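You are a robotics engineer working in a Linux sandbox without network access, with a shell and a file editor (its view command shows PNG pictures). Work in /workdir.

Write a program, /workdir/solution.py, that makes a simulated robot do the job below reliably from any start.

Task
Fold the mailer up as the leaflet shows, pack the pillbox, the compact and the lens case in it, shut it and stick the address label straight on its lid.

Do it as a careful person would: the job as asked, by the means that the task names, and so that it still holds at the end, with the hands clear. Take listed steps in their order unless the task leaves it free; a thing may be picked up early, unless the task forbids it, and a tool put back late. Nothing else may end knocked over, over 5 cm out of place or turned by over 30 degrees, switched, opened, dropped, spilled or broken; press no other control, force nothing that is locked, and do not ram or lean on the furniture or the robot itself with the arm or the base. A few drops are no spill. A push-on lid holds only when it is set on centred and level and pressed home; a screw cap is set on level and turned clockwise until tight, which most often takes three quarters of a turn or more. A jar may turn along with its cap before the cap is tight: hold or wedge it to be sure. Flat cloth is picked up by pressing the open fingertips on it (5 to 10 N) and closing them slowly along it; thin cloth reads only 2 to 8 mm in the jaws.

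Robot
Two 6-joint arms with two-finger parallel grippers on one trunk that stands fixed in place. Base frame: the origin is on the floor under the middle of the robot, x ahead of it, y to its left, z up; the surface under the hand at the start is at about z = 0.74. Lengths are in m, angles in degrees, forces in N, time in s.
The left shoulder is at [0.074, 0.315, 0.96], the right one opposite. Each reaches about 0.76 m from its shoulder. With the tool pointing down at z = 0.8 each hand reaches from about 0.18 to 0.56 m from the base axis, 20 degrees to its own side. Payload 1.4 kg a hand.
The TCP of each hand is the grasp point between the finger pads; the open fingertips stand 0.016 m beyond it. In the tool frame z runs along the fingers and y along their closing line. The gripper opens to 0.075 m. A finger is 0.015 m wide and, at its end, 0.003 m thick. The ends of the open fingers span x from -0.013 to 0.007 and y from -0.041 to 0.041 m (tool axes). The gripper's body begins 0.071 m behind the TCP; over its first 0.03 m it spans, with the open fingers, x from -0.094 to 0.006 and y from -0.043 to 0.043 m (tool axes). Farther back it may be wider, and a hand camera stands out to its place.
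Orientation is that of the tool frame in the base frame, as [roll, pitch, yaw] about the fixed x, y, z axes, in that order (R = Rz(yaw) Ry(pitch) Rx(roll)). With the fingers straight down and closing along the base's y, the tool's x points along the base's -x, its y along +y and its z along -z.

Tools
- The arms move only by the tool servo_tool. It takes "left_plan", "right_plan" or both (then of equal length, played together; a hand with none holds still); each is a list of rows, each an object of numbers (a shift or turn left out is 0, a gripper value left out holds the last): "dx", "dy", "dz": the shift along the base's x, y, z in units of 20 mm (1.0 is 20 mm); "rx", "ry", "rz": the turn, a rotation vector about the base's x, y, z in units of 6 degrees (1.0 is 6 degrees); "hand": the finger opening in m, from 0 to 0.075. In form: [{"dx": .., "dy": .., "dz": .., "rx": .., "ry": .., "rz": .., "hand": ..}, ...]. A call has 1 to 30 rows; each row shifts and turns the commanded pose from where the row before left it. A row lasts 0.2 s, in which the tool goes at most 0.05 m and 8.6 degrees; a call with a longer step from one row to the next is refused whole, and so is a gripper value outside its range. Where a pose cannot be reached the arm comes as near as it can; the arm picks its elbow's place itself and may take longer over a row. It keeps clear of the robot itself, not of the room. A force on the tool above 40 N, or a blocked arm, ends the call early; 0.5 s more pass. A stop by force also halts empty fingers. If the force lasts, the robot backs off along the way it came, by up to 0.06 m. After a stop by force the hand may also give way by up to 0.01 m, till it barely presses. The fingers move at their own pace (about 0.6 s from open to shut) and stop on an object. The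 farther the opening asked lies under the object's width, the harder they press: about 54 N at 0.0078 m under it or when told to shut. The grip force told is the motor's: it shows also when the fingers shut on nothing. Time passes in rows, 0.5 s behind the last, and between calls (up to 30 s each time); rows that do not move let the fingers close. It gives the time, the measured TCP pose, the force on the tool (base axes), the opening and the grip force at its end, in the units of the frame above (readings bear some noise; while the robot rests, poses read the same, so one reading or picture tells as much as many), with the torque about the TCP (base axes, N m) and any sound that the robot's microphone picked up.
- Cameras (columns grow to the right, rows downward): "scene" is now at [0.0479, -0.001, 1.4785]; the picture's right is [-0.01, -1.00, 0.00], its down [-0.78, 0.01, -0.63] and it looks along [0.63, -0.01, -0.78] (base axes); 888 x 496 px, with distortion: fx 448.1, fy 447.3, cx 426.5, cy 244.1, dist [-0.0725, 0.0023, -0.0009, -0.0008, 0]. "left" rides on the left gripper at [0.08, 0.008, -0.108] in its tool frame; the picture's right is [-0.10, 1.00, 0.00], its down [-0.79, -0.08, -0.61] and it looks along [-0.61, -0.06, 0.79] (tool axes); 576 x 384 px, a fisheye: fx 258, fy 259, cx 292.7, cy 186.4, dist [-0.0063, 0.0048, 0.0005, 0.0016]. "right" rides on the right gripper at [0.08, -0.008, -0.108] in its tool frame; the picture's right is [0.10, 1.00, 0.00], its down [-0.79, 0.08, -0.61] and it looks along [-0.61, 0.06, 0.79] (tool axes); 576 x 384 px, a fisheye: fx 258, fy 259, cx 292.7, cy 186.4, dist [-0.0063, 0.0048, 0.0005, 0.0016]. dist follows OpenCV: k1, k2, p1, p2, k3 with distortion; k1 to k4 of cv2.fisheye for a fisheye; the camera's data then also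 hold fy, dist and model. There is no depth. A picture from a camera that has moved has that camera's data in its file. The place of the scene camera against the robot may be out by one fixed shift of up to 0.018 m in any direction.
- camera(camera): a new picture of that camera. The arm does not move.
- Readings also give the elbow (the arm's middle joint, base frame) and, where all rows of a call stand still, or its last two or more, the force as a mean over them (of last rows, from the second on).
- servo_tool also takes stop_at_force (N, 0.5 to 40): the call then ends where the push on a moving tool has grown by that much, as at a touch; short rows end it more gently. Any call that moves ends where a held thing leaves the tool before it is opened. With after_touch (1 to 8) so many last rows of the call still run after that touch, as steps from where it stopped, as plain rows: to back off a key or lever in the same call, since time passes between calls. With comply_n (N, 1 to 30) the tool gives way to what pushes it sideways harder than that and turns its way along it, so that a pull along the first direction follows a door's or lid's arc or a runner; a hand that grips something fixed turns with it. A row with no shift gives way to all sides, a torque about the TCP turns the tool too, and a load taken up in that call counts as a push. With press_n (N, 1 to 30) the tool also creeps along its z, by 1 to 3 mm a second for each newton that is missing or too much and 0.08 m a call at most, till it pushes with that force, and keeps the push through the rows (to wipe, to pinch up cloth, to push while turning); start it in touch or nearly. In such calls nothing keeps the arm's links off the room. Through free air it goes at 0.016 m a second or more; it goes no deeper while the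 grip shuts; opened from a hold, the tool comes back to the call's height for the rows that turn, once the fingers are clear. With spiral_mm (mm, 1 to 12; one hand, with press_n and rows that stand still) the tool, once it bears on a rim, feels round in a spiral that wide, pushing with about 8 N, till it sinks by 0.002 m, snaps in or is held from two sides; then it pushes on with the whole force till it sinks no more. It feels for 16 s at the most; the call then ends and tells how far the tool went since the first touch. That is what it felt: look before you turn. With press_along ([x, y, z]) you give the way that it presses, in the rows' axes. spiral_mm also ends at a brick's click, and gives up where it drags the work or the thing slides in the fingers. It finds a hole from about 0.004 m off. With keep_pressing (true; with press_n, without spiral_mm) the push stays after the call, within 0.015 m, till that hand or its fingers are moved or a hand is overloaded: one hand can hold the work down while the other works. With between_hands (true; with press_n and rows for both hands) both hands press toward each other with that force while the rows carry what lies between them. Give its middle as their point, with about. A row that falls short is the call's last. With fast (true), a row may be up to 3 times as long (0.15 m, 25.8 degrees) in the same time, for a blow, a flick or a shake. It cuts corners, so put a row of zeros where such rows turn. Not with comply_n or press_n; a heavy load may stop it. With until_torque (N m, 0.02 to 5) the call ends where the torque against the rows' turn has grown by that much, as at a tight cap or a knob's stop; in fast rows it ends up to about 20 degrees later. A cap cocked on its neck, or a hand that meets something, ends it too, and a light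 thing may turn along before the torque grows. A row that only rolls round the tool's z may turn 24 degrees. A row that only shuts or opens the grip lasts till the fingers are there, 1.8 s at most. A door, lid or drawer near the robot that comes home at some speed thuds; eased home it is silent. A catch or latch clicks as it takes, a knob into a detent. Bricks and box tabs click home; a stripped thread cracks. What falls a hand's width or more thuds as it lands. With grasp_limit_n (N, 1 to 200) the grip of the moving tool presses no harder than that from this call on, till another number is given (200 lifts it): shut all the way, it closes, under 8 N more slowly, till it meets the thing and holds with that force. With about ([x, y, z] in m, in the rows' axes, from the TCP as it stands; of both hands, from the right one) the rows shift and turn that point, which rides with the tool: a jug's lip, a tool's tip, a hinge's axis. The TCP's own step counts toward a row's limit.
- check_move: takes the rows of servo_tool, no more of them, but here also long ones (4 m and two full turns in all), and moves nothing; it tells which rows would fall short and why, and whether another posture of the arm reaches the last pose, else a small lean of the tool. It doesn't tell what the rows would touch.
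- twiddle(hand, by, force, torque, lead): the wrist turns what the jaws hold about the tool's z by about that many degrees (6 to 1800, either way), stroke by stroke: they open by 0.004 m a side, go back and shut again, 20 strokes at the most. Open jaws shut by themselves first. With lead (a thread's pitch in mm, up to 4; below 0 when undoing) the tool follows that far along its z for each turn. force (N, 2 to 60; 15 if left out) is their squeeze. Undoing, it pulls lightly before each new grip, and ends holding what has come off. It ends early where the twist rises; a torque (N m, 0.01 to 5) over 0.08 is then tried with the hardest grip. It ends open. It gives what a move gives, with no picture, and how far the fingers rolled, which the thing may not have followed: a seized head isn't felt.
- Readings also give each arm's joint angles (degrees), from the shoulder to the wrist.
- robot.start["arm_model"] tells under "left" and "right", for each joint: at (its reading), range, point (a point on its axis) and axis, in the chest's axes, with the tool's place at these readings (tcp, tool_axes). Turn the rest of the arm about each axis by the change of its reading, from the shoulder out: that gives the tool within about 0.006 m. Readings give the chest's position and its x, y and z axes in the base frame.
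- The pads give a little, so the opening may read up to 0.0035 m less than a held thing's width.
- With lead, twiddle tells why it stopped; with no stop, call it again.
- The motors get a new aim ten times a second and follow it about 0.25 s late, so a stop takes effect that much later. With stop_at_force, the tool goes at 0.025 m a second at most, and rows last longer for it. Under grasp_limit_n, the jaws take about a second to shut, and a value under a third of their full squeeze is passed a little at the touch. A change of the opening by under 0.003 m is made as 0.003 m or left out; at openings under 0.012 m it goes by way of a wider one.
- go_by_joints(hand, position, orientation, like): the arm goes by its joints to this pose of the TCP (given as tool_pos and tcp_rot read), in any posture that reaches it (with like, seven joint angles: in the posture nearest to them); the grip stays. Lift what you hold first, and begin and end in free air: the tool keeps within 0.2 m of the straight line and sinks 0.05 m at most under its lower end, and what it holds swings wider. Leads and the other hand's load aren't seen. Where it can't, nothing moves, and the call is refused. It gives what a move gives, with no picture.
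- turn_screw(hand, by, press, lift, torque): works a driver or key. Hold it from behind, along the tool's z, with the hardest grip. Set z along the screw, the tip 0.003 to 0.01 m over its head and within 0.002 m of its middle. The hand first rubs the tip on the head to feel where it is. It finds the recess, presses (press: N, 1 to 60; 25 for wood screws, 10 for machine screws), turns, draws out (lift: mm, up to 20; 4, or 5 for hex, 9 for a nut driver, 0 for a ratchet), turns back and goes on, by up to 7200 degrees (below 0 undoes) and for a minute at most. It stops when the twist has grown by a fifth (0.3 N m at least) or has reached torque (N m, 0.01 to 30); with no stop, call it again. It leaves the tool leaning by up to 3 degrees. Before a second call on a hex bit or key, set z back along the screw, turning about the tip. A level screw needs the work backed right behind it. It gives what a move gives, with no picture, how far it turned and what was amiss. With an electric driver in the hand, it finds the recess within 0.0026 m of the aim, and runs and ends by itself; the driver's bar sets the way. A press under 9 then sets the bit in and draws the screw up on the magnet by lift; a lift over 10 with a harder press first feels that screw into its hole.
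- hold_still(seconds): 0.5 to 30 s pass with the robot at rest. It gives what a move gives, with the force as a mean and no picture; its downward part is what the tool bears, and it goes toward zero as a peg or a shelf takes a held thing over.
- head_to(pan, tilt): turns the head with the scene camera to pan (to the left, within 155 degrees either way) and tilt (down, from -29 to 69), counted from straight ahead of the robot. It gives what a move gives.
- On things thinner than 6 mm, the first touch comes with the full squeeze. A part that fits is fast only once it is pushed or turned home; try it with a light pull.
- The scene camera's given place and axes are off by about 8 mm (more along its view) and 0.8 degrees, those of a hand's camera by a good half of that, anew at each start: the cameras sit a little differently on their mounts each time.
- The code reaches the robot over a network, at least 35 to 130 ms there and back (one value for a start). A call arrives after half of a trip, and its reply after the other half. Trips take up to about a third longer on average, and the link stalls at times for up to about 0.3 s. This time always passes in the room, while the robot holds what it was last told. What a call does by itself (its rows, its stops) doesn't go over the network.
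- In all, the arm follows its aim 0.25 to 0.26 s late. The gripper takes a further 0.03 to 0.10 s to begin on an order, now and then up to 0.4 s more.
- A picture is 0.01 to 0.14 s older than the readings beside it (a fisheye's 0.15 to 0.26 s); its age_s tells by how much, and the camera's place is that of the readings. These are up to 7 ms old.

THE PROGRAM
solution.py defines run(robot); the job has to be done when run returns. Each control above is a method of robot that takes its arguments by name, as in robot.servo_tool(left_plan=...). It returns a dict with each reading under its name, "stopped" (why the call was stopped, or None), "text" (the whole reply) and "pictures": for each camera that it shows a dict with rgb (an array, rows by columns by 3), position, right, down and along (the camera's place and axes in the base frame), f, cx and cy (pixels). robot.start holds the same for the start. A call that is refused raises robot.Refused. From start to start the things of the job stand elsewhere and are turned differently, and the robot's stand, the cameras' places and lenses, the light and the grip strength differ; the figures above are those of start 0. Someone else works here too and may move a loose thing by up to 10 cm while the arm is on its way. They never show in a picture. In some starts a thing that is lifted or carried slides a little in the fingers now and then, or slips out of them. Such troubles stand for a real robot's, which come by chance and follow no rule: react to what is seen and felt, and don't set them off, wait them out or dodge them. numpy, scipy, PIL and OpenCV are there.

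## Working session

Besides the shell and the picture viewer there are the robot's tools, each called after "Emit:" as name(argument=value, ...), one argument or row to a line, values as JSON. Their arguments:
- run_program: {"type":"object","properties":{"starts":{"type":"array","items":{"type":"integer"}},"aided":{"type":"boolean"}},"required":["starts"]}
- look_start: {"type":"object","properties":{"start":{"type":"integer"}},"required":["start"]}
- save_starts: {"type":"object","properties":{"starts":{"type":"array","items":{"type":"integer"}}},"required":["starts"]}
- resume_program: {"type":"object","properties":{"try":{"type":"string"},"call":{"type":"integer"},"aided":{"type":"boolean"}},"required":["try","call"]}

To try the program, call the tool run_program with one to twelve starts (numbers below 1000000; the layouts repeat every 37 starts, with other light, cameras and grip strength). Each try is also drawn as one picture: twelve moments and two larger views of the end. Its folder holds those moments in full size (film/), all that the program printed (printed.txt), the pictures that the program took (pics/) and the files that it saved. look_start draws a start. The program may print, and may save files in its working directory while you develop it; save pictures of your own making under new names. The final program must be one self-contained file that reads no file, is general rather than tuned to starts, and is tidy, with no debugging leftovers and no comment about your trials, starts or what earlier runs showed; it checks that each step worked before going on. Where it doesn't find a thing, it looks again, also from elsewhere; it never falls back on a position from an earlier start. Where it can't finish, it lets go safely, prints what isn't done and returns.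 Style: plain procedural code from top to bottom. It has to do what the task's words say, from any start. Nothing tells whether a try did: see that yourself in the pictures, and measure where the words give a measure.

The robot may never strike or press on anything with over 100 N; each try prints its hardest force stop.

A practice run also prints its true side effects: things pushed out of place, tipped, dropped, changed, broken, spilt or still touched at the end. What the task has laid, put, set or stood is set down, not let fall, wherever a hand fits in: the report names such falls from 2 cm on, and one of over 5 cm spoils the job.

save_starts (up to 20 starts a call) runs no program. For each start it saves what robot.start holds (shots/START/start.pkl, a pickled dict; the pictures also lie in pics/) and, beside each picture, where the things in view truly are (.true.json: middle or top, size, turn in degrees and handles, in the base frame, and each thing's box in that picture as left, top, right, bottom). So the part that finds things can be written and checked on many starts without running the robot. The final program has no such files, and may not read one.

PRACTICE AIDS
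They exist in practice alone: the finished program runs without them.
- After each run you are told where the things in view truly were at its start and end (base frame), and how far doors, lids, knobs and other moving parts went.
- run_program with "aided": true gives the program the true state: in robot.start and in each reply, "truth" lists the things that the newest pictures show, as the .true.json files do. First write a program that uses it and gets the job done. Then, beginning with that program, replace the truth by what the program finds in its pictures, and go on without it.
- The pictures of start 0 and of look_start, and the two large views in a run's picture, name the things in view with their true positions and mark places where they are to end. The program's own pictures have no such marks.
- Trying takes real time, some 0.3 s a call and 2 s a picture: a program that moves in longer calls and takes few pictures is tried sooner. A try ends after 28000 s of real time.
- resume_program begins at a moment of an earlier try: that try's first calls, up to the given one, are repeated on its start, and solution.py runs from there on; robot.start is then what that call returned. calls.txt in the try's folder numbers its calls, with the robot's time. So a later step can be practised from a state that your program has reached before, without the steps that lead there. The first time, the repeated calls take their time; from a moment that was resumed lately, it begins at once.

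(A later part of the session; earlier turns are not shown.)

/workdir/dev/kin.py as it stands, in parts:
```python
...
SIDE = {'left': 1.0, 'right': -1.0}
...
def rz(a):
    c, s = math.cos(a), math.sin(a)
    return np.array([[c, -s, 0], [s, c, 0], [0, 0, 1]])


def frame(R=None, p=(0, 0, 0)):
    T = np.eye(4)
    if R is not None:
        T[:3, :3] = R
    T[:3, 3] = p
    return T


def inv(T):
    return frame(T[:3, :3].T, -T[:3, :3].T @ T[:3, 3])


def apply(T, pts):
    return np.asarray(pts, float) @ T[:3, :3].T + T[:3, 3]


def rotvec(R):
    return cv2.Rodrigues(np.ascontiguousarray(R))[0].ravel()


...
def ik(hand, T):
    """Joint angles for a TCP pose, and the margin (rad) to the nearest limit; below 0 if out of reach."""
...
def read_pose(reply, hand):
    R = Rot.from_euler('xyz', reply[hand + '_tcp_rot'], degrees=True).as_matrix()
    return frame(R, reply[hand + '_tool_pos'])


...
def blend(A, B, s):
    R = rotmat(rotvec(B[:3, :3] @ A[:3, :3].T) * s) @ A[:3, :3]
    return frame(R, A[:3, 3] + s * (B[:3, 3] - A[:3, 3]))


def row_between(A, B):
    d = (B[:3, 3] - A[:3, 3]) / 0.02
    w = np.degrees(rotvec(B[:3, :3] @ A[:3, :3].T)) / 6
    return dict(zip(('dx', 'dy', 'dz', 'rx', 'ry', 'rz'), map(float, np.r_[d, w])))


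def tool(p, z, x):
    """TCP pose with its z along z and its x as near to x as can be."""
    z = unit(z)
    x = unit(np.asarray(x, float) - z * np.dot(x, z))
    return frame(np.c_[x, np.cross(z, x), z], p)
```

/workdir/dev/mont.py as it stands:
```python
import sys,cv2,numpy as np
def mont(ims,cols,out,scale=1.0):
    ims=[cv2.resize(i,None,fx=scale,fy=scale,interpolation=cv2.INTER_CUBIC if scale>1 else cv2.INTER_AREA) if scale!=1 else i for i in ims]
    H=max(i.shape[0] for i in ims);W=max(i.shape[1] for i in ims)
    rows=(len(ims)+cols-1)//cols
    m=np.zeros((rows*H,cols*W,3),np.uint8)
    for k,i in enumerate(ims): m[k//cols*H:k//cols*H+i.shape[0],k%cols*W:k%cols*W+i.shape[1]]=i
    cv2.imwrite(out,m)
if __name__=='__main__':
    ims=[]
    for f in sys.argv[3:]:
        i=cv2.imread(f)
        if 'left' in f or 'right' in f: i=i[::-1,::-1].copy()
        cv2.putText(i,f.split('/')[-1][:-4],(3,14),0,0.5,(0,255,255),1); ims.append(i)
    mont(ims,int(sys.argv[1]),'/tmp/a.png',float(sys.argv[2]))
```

View /tmp/a.png

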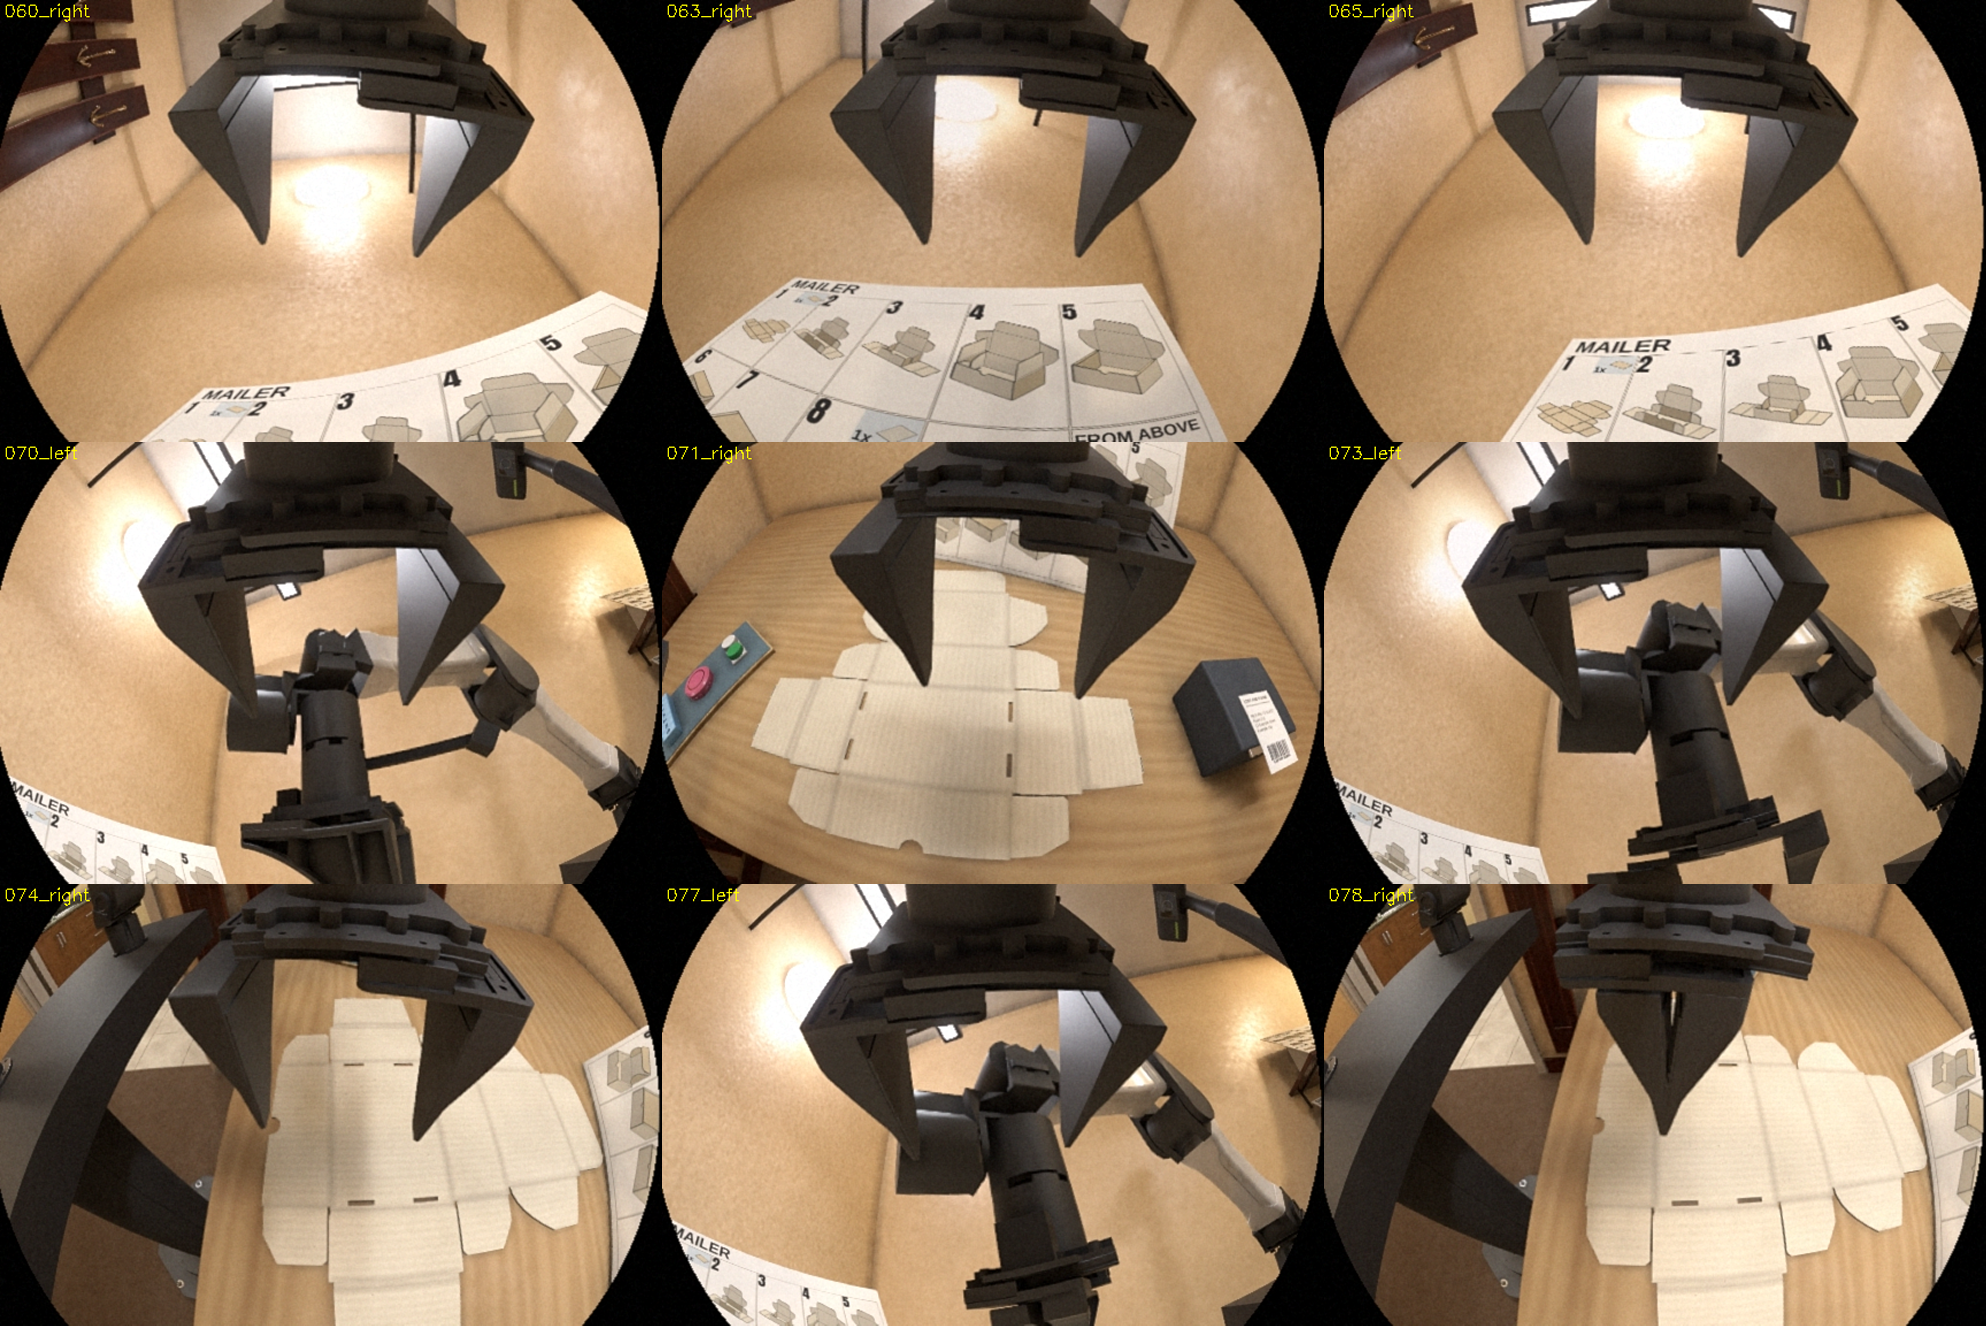

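```bash
cd /workdir; cat > dev/motion0.py <<'EOF'
import pickle
class S: pass
def setup(robot):
    S.robot=robot; S.r=robot.start
    S.cmd={h:read_pose(S.r,h) for h in SIDE}; S.log=[]
def go(v=0.03,w=0.1,hand=None,extra=2,opts={},**tg):
    n=1; cmd=S.cmd
    for h,T in tg.items():
        if ik(h,T)[1]<0: print('UNREACH',h,np.round(np.degrees(ik(h,T)[0])))
        n=max(n,math.ceil(np.linalg.norm(T[:3,3]-cmd[h][:3,3])/v),math.ceil(np.linalg.norm(rotvec(T[:3,:3]@cmd[h][:3,:3].T))/w))
    plans={}
    for h,T in tg.items():
        P=[blend(cmd[h],T,i/n) for i in range(n+1)]
        plans[h+'_plan']=[dict(row_between(a,b),**({} if hand is None else {'hand':hand})) for a,b in zip(P,P[1:])]+[{}]*extra
        cmd[h]=T
    for k in range(0,n+extra,30):
        S.r=S.robot.servo_tool(**{kk:vv[k:k+30] for kk,vv in plans.items()},**opts)
        if S.r['stopped']: print(S.r['stopped'])
    return S.r
def snap(c,tag=''):
    p=S.robot.camera(camera=c)
    S.log.append(dict(cam=c,tag=tag,pic=p['pictures'][c],r={k:v for k,v in S.r.items() if k!='pictures'},cmd=dict(S.cmd),truth=p.get('truth')))
    return p
def dump():
    pickle.dump(S.log,open('log.pkl','wb'))
EOF
cat > dev/exp2.py <<'EOF'
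def run(robot):
    setup(robot)
    go(right=tool((0.62,-0.12,0.95),(1,0,-0.9),(0,0,-1)))
    go(right=tool((0.72,-0.12,0.90),(1,0,-0.8),(0,0,-1)));snap('right','leaf')
    go(right=tool((0.70,-0.20,0.86),(1,0,-0.75),(0,0,-1)));snap('right','leaf')
    go(right=tool((0.72,-0.06,0.86),(1,0.1,-0.75),(0,0,-1)));snap('right','leaf')
    go(right=tool((0.72,-0.0,0.94),(1,0.1,-0.7),(0,0,-1)));snap('right','leaf')
    go(right=tool((0.42,-0.08,0.92),(0,0,-1),(-1,0,0)))
    go(left=tool((0.42,0.05,0.87),(0.1,-1,-0.75),(0,0,-1)));snap('left','grip')
    go(right=tool((0.42,-0.08,0.92),(0,0,-1),(-1,0,0)),hand=0,extra=5);snap('left','grip')
    go(right=tool((0.42,-0.08,0.92),(0,0,-1),(0,-1,0)));snap('left','grip')
    go(right=tool((0.42,-0.08,0.92),(0,0,-1),(0,-1,0)),hand=0.075,extra=5);snap('left','grip')
    go(left=tool((0.3,0.35,0.95),(0,0,-1),(-1,0,0)))
    rng=np.random.default_rng(0)
    for h in ['right','left']:
        n=0
        while n<16:
            p=np.array([0.44,0,0.8])+rng.uniform(-1,1,3)*(0.1,0.15,0.03)
            a=rng.uniform(-1.4,1.4)+(0.6 if h=='right' else -0.6)
            z=np.r_[rng.uniform(-0.5,0.5,2),-1]
            T=tool(p,z,(-math.cos(a),-math.sin(a),0))
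            if ik(h,T)[1]<0.1 or apply(T,(0.09,0,-0.108))[2]<0.83: continue
            go(**{h:T},extra=4);snap(h,'cal');n+=1
            if n%4==0: snap('scene','cal')
        go(**{h:tool((0.3,0.35*SIDE[h],0.97),(0,0,-1),(-1,0,0))})
    snap('scene','clear')
    dump()
EOF
cat dev/kin.py dev/motion0.py dev/exp2.py > solution.py
```

```text
(no output)
```

Emit:
run_program(
  starts=[0],
)

```text
start 0: the program ran to its end; ended at 170 s after 94 calls; force stops 1, the hardest at 42 N; side effects: none; picture: runs/005_start0/film.png
truly, at the start (base frame, m): mailer middle [0.463, 0.016, 0.741], turned -89.0 degrees; pillbox middle [0.403, 0.433, 0.759], turned 62.0 degrees; mailer inside top [0.467, 0.016, 0.743], turned -89.0 degrees; compact middle [0.474, 0.395, 0.758], turned 62.0 degrees; lens case middle [0.544, 0.357, 0.758], turned 62.0 degrees; address label middle [0.436, -0.342, 0.815], turned -82.0 degrees; label feeder middle [0.474, -0.336, 0.777], turned -82.0 degrees; mailer right inner wall middle [0.466, -0.173, 0.741], turned to 0.0 degrees (shut 90.0, open 0.0); mailer right wall top middle [0.465, -0.139, 0.741], turned to 0.0 degrees (shut 90.0, open 0.0); mailer right front ear middle [0.378, -0.095, 0.741], turned to -0.0 degrees (shut 90.0, open 0.0); lost property board middle [0.478, 0.392, 0.745], turned 62.0 degrees; mailer right outer wall middle [0.465, -0.104, 0.741], turned to -0.0 degrees (shut 90.0, open 0.0)
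truly, at the end (base frame, m): mailer middle [0.451, 0.029, 0.742], turned -104.0 degrees; pillbox middle [0.403, 0.433, 0.759], turned 62.0 degrees; mailer inside top [0.454, 0.028, 0.743], turned -104.0 degrees; compact middle [0.474, 0.395, 0.758], turned 62.0 degrees; lens case middle [0.544, 0.357, 0.758], turned 62.0 degrees; address label middle [0.437, -0.342, 0.815], turned -83.0 degrees; label feeder middle [0.475, -0.337, 0.777], turned -83.0 degrees; lost property board middle [0.478, 0.392, 0.745], turned 62.0 degrees; mailer left front ear middle [0.393, 0.157, 0.742], turned to 0.0 degrees (shut 90.0, open 0.0); mailer left inner wall middle [0.497, 0.212, 0.742], turned to 0.0 degrees (shut 90.0, open 0.0); mailer left wall top middle [0.488, 0.179, 0.742], turned to 0.0 degrees (shut 90.0, open 0.0); mailer left outer wall middle [0.48, 0.145, 0.742], turned to 0.0 degrees (shut 90.0, open 0.0); mailer right inner wall middle [0.404, -0.154, 0.742], turned to 0.0 degrees (shut 90.0, open 0.0); mailer front wall middle [0.366, 0.05, 0.742], turned to 0.0 degrees (shut 90.0, open 0.0); mailer right wall top middle [0.413, -0.121, 0.742], turned to 0.0 degrees (shut 90.0, open 0.0); mailer left back ear middle [0.561, 0.114, 0.742], turned to 0.0 degrees (shut 90.0, open 0.0)
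truly, parts that move: mailer right inner wall turns from 90 (shut) to 0 (open) degrees: 0 at the start, 0 to 0.1 on the way, 0 at the end; mailer right wall top turns from 90 (shut) to 0 (open) degrees: 0 at the start, -0.1 to 0.1 on the way, 0 at the end; mailer right front ear turns from 90 (shut) to 0 (open) degrees: -0 at the start, -0 to -0 on the way, 0 at the end; mailer right outer wall turns from 90 (shut) to 0 (open) degrees: -0 at the start, -0 to -0 on the way, -0 at the end; mailer right lid wing turns from 90 (shut) to 0 (open) degrees: 0 at the start, 0 to 0 on the way, 0 at the end; mailer right back ear turns from 90 (shut) to 0 (open) degrees: 0 at the start, 0 to 0 on the way, 0 at the end; mailer lid turns from 90 (shut) to 0 (open) degrees: -0 at the start, -0 to -0 on the way, -0 at the end; mailer back wall turns from 90 (shut) to 0 (open) degrees: -0 at the start, -0 to -0 on the way, 0 at the end
UNREACH right [18. 76. 14. 40. 14. 11.]
UNREACH right [23. 81. 14. 33. 13. 10.]
UNREACH right [28. 74. 14. 39. 18. 13.]
stopped in row 26 (right hand): the force on the tool passed its limit at 42 N (the readings are from after the stop); the commanded pose is now the measured one
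```

```bash
cd /workdir; ls runs/005_start0; python3 dev/mont.py 3 1.15 $(ls runs/005_start0/pics/*t.png | tail -n +3 | head -9)
```

```text
calls.txt
film
film.png
log.pkl
pics
printed.txt
solution.py
```

View /tmp/a.png

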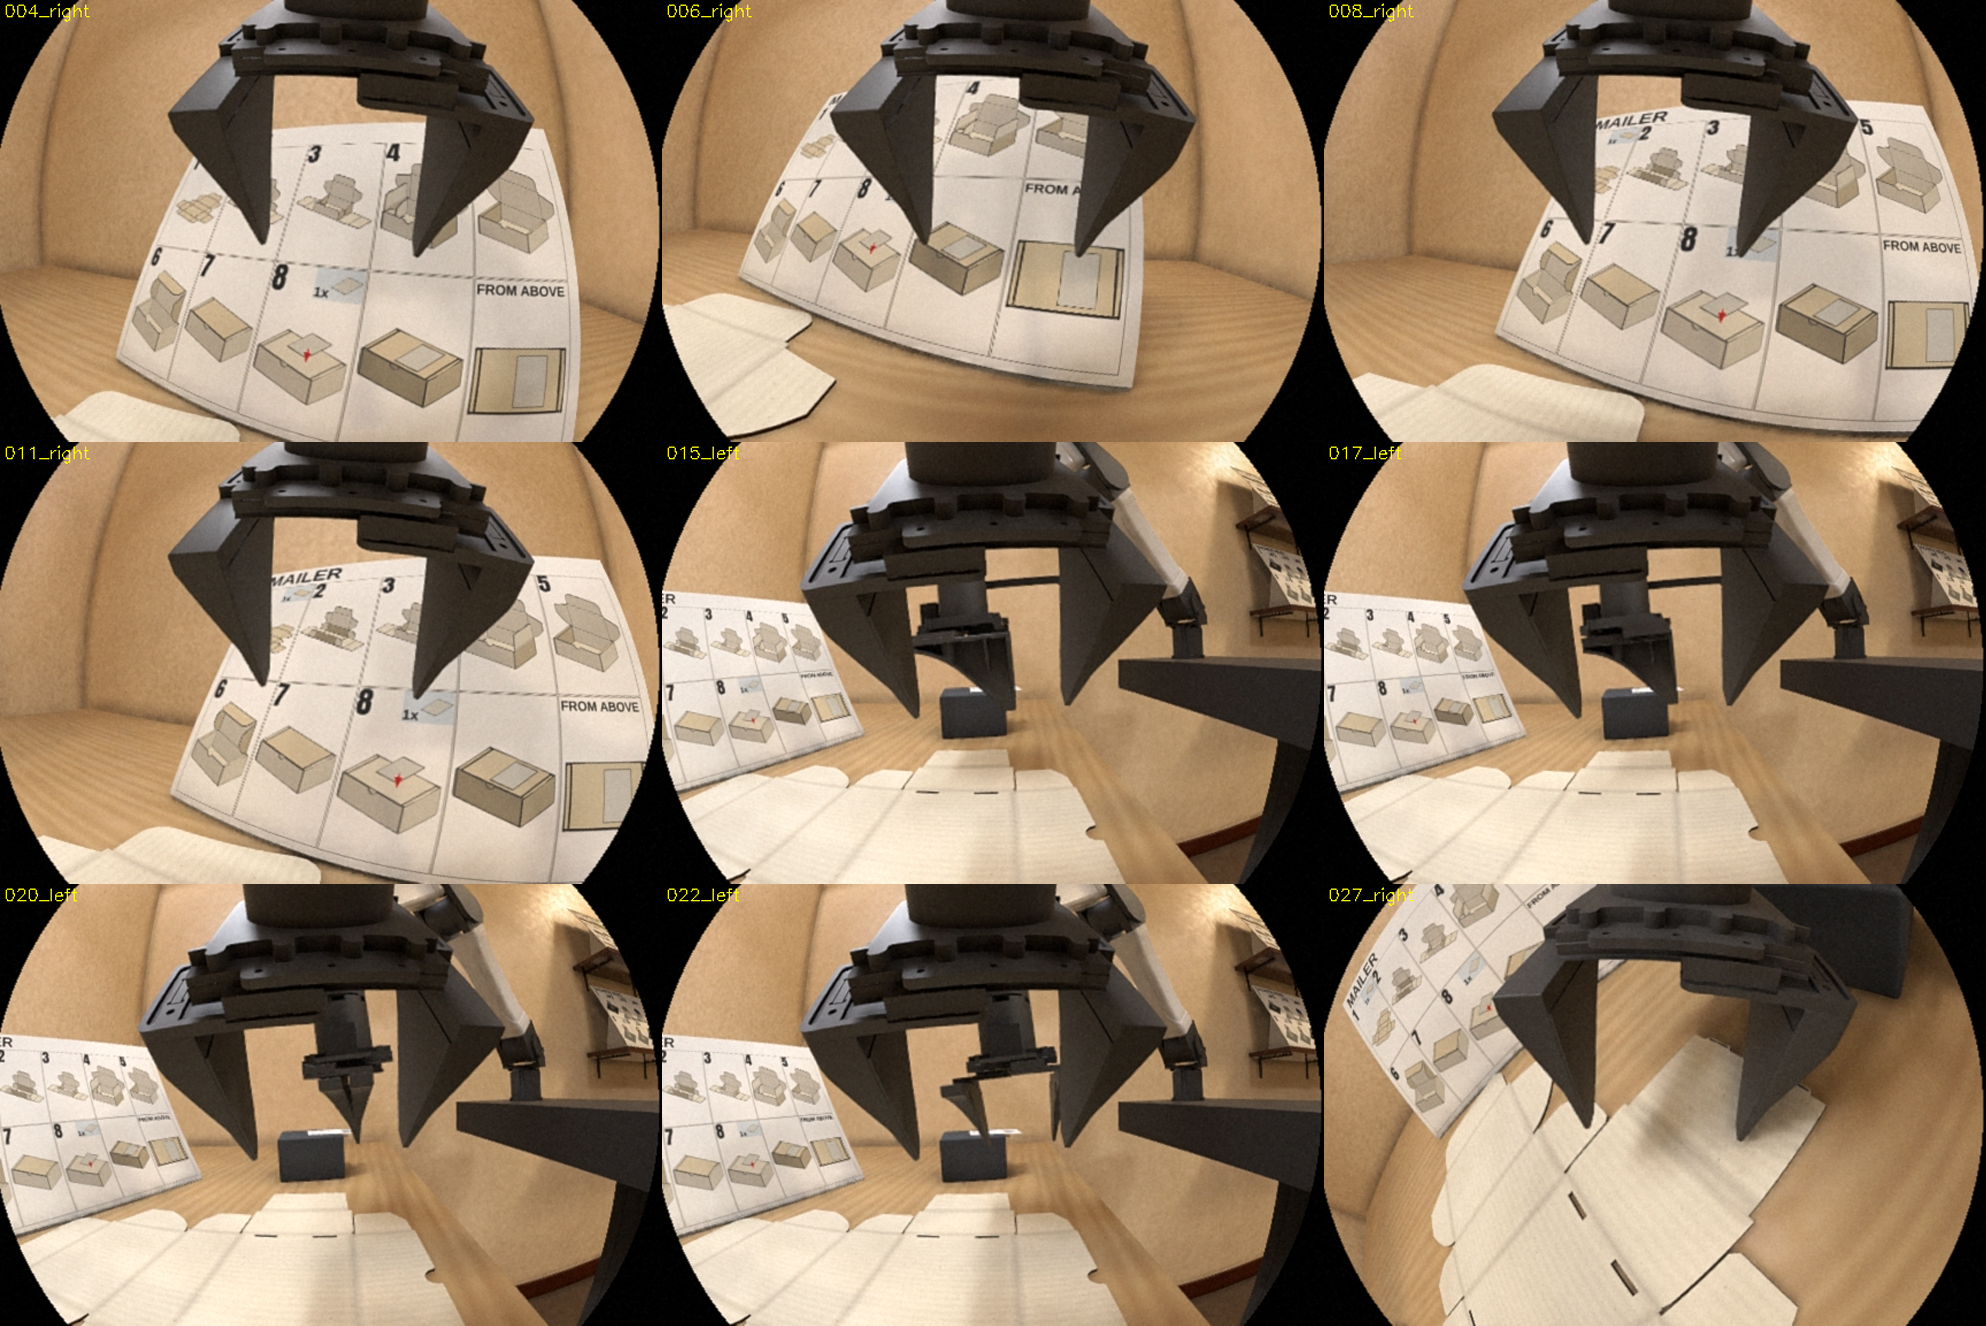

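View /workdir/runs/005_start0/film.png

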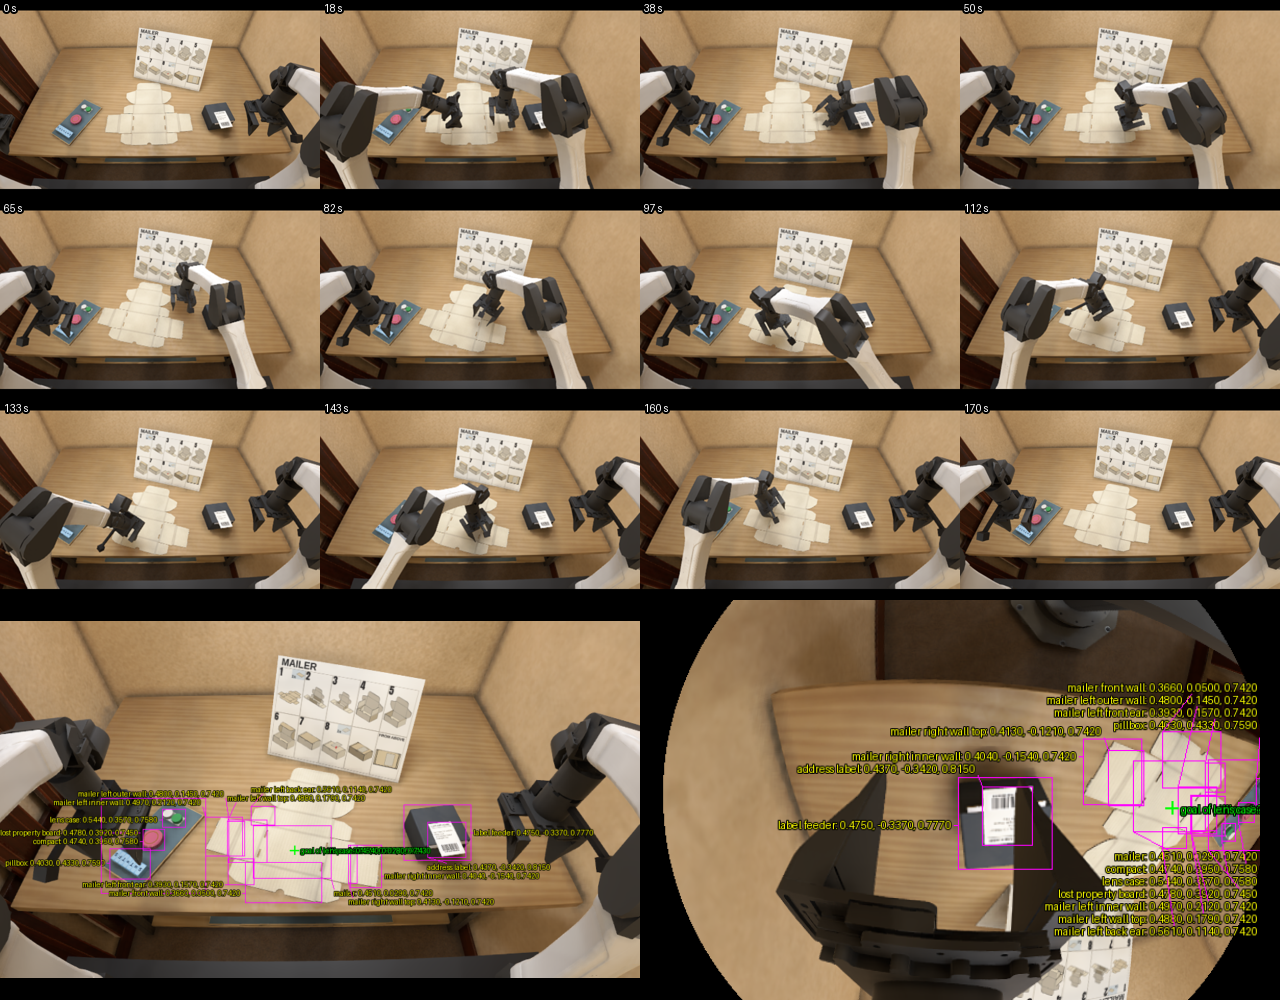

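```bash
cd /workdir; cat > dev/cam.py <<'EOF'


def cam_pose(pic):
    R = np.array([pic['right'], pic['down'], pic['along']], float).T
    u, _, vt = np.linalg.svd(R)
    return frame(u @ vt, pic['position'])


def lens(pic, P):
    """Pixels of points that are given in the camera's axes."""
    P = np.asarray(P, float)
    k = pic['dist']
    if pic['model'] == 'fisheye':
        r = np.hypot(P[..., 0], P[..., 1]) + 1e-9
        t = np.arctan2(r, P[..., 2])
        t2 = t * t
        d = t * (1 + t2 * (k[0] + t2 * (k[1] + t2 * (k[2] + t2 * k[3])))) / r
        x, y = P[..., 0] * d, P[..., 1] * d
    else:
        z = np.maximum(P[..., 2], 1e-3)
        a, b = P[..., 0] / z, P[..., 1] / z
        r2 = np.minimum(a * a + b * b, 3.0)
        d = 1 + r2 * (k[0] + r2 * (k[1] + r2 * k[4]))
        x = a * d + 2 * k[2] * a * b + k[3] * (r2 + 2 * a * a)
        y = b * d + k[2] * (r2 + 2 * b * b) + 2 * k[3] * a * b
    return np.stack([pic['f'] * x + pic['cx'], pic['fy'] * y + pic['cy']], -1)


def project(pic, C, pts):
    return lens(pic, apply(inv(C), pts))


def rays(pic, uv):
    """Unit directions, in the camera's axes, of pixels."""
    K = np.array([[pic['f'], 0, pic['cx']], [0, pic['fy'], pic['cy']], [0, 0, 1]])
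    uv = np.asarray(uv, float).reshape(-1, 1, 2)
    D = np.asarray(pic['dist'], float)
    if pic['model'] == 'fisheye':
        xy = cv2.fisheye.undistortPoints(uv, K, D)
    else:
        xy = cv2.undistortPoints(uv, K, D)
    d = np.c_[xy.reshape(-1, 2), np.ones(len(xy))]
    return d / np.linalg.norm(d, axis=1, keepdims=True)


def on_plane(pic, C, uv, z):
    d = rays(pic, uv) @ C[:3, :3].T
    return C[:3, 3] + d * ((z - C[2, 3]) / d[:, 2:])


def sample(img, uv):
    uv = np.asarray(uv, np.float32)
    return cv2.remap(img, uv[..., 0], uv[..., 1], cv2.INTER_LINEAR, borderMode=cv2.BORDER_CONSTANT)
EOF
cat > dev/t1.py <<'EOF'
import pickle
for f in ['kin','cam']: exec(open(f'dev/{f}.py').read())
L=pickle.load(open('runs/005_start0/log.pkl','rb'))
out=[]
for i in (4,6,7):
    e=L[i];pic=e['pic'];T=read_pose(e['r'],'right');C=cam_pose(pic)
    a=np.arange(-0.13,0.13,0.0005);b=np.arange(-0.2,0.04,0.0005)
    A,B=np.meshgrid(a,b)
    P=np.stack([A,0*A-0.03,B],-1) if i==4 else np.stack([0*A,A,B],-1)
    im=sample(pic['rgb'],project(pic,C,apply(T,P)))
    im=(255*(im/255.)**0.55).astype(np.uint8)[...,::-1].copy()
    for k in np.arange(-0.12,0.13,0.02):
        x=int((k+0.13)/0.0005);cv2.line(im,(x,0),(x,480),(0,255,0) if abs(k)<1e-6 else (0,120,0),1)
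    for k in np.arange(-0.2,0.04,0.02):
        x=int((k+0.2)/0.0005);cv2.line(im,(0,x),(520,x),(0,255,0) if abs(k)<1e-6 else (0,120,0),1)
    out.append(im)
pic=L[1]['pic']['rgb'][::-1,::-1,::-1]
o=np.hstack(out)
z=cv2.resize(pic[170:300,140:430],None,fx=4,fy=4,interpolation=cv2.INTER_CUBIC)
o=np.vstack([o,np.pad(z,((0,0),(0,o.shape[1]-z.shape[1]),(0,0)))])
cv2.imwrite('/tmp/a.png',o)
import json
pic=json.load(open('runs/004_start0/pics/071_right.json'));pic['rgb']=cv2.imread('runs/004_start0/pics/071_right.png')
M=frame(rz(np.radians(1)),(0.463,0.016,0.743))
a=np.arange(0.32,-0.16,-0.0005);b=np.arange(0.26,-0.26,-0.0005)
Y,X=np.meshgrid(b,a)
im=sample(pic['rgb'],project(pic,cam_pose(pic),apply(M,np.stack([X,Y,0*X],-1))))
pic=L[-1]['pic'];M=frame(rz(np.radians(-14)),(0.451,0.029,0.743))
im2=sample(pic['rgb'][...,::-1].copy(),project(pic,cam_pose(pic),apply(M,np.stack([X,Y,0*X],-1))))
cv2.imwrite('/tmp/b.png',np.hstack([im,im2]))
EOF
python3 dev/t1.py
```

```text
(no output)
```

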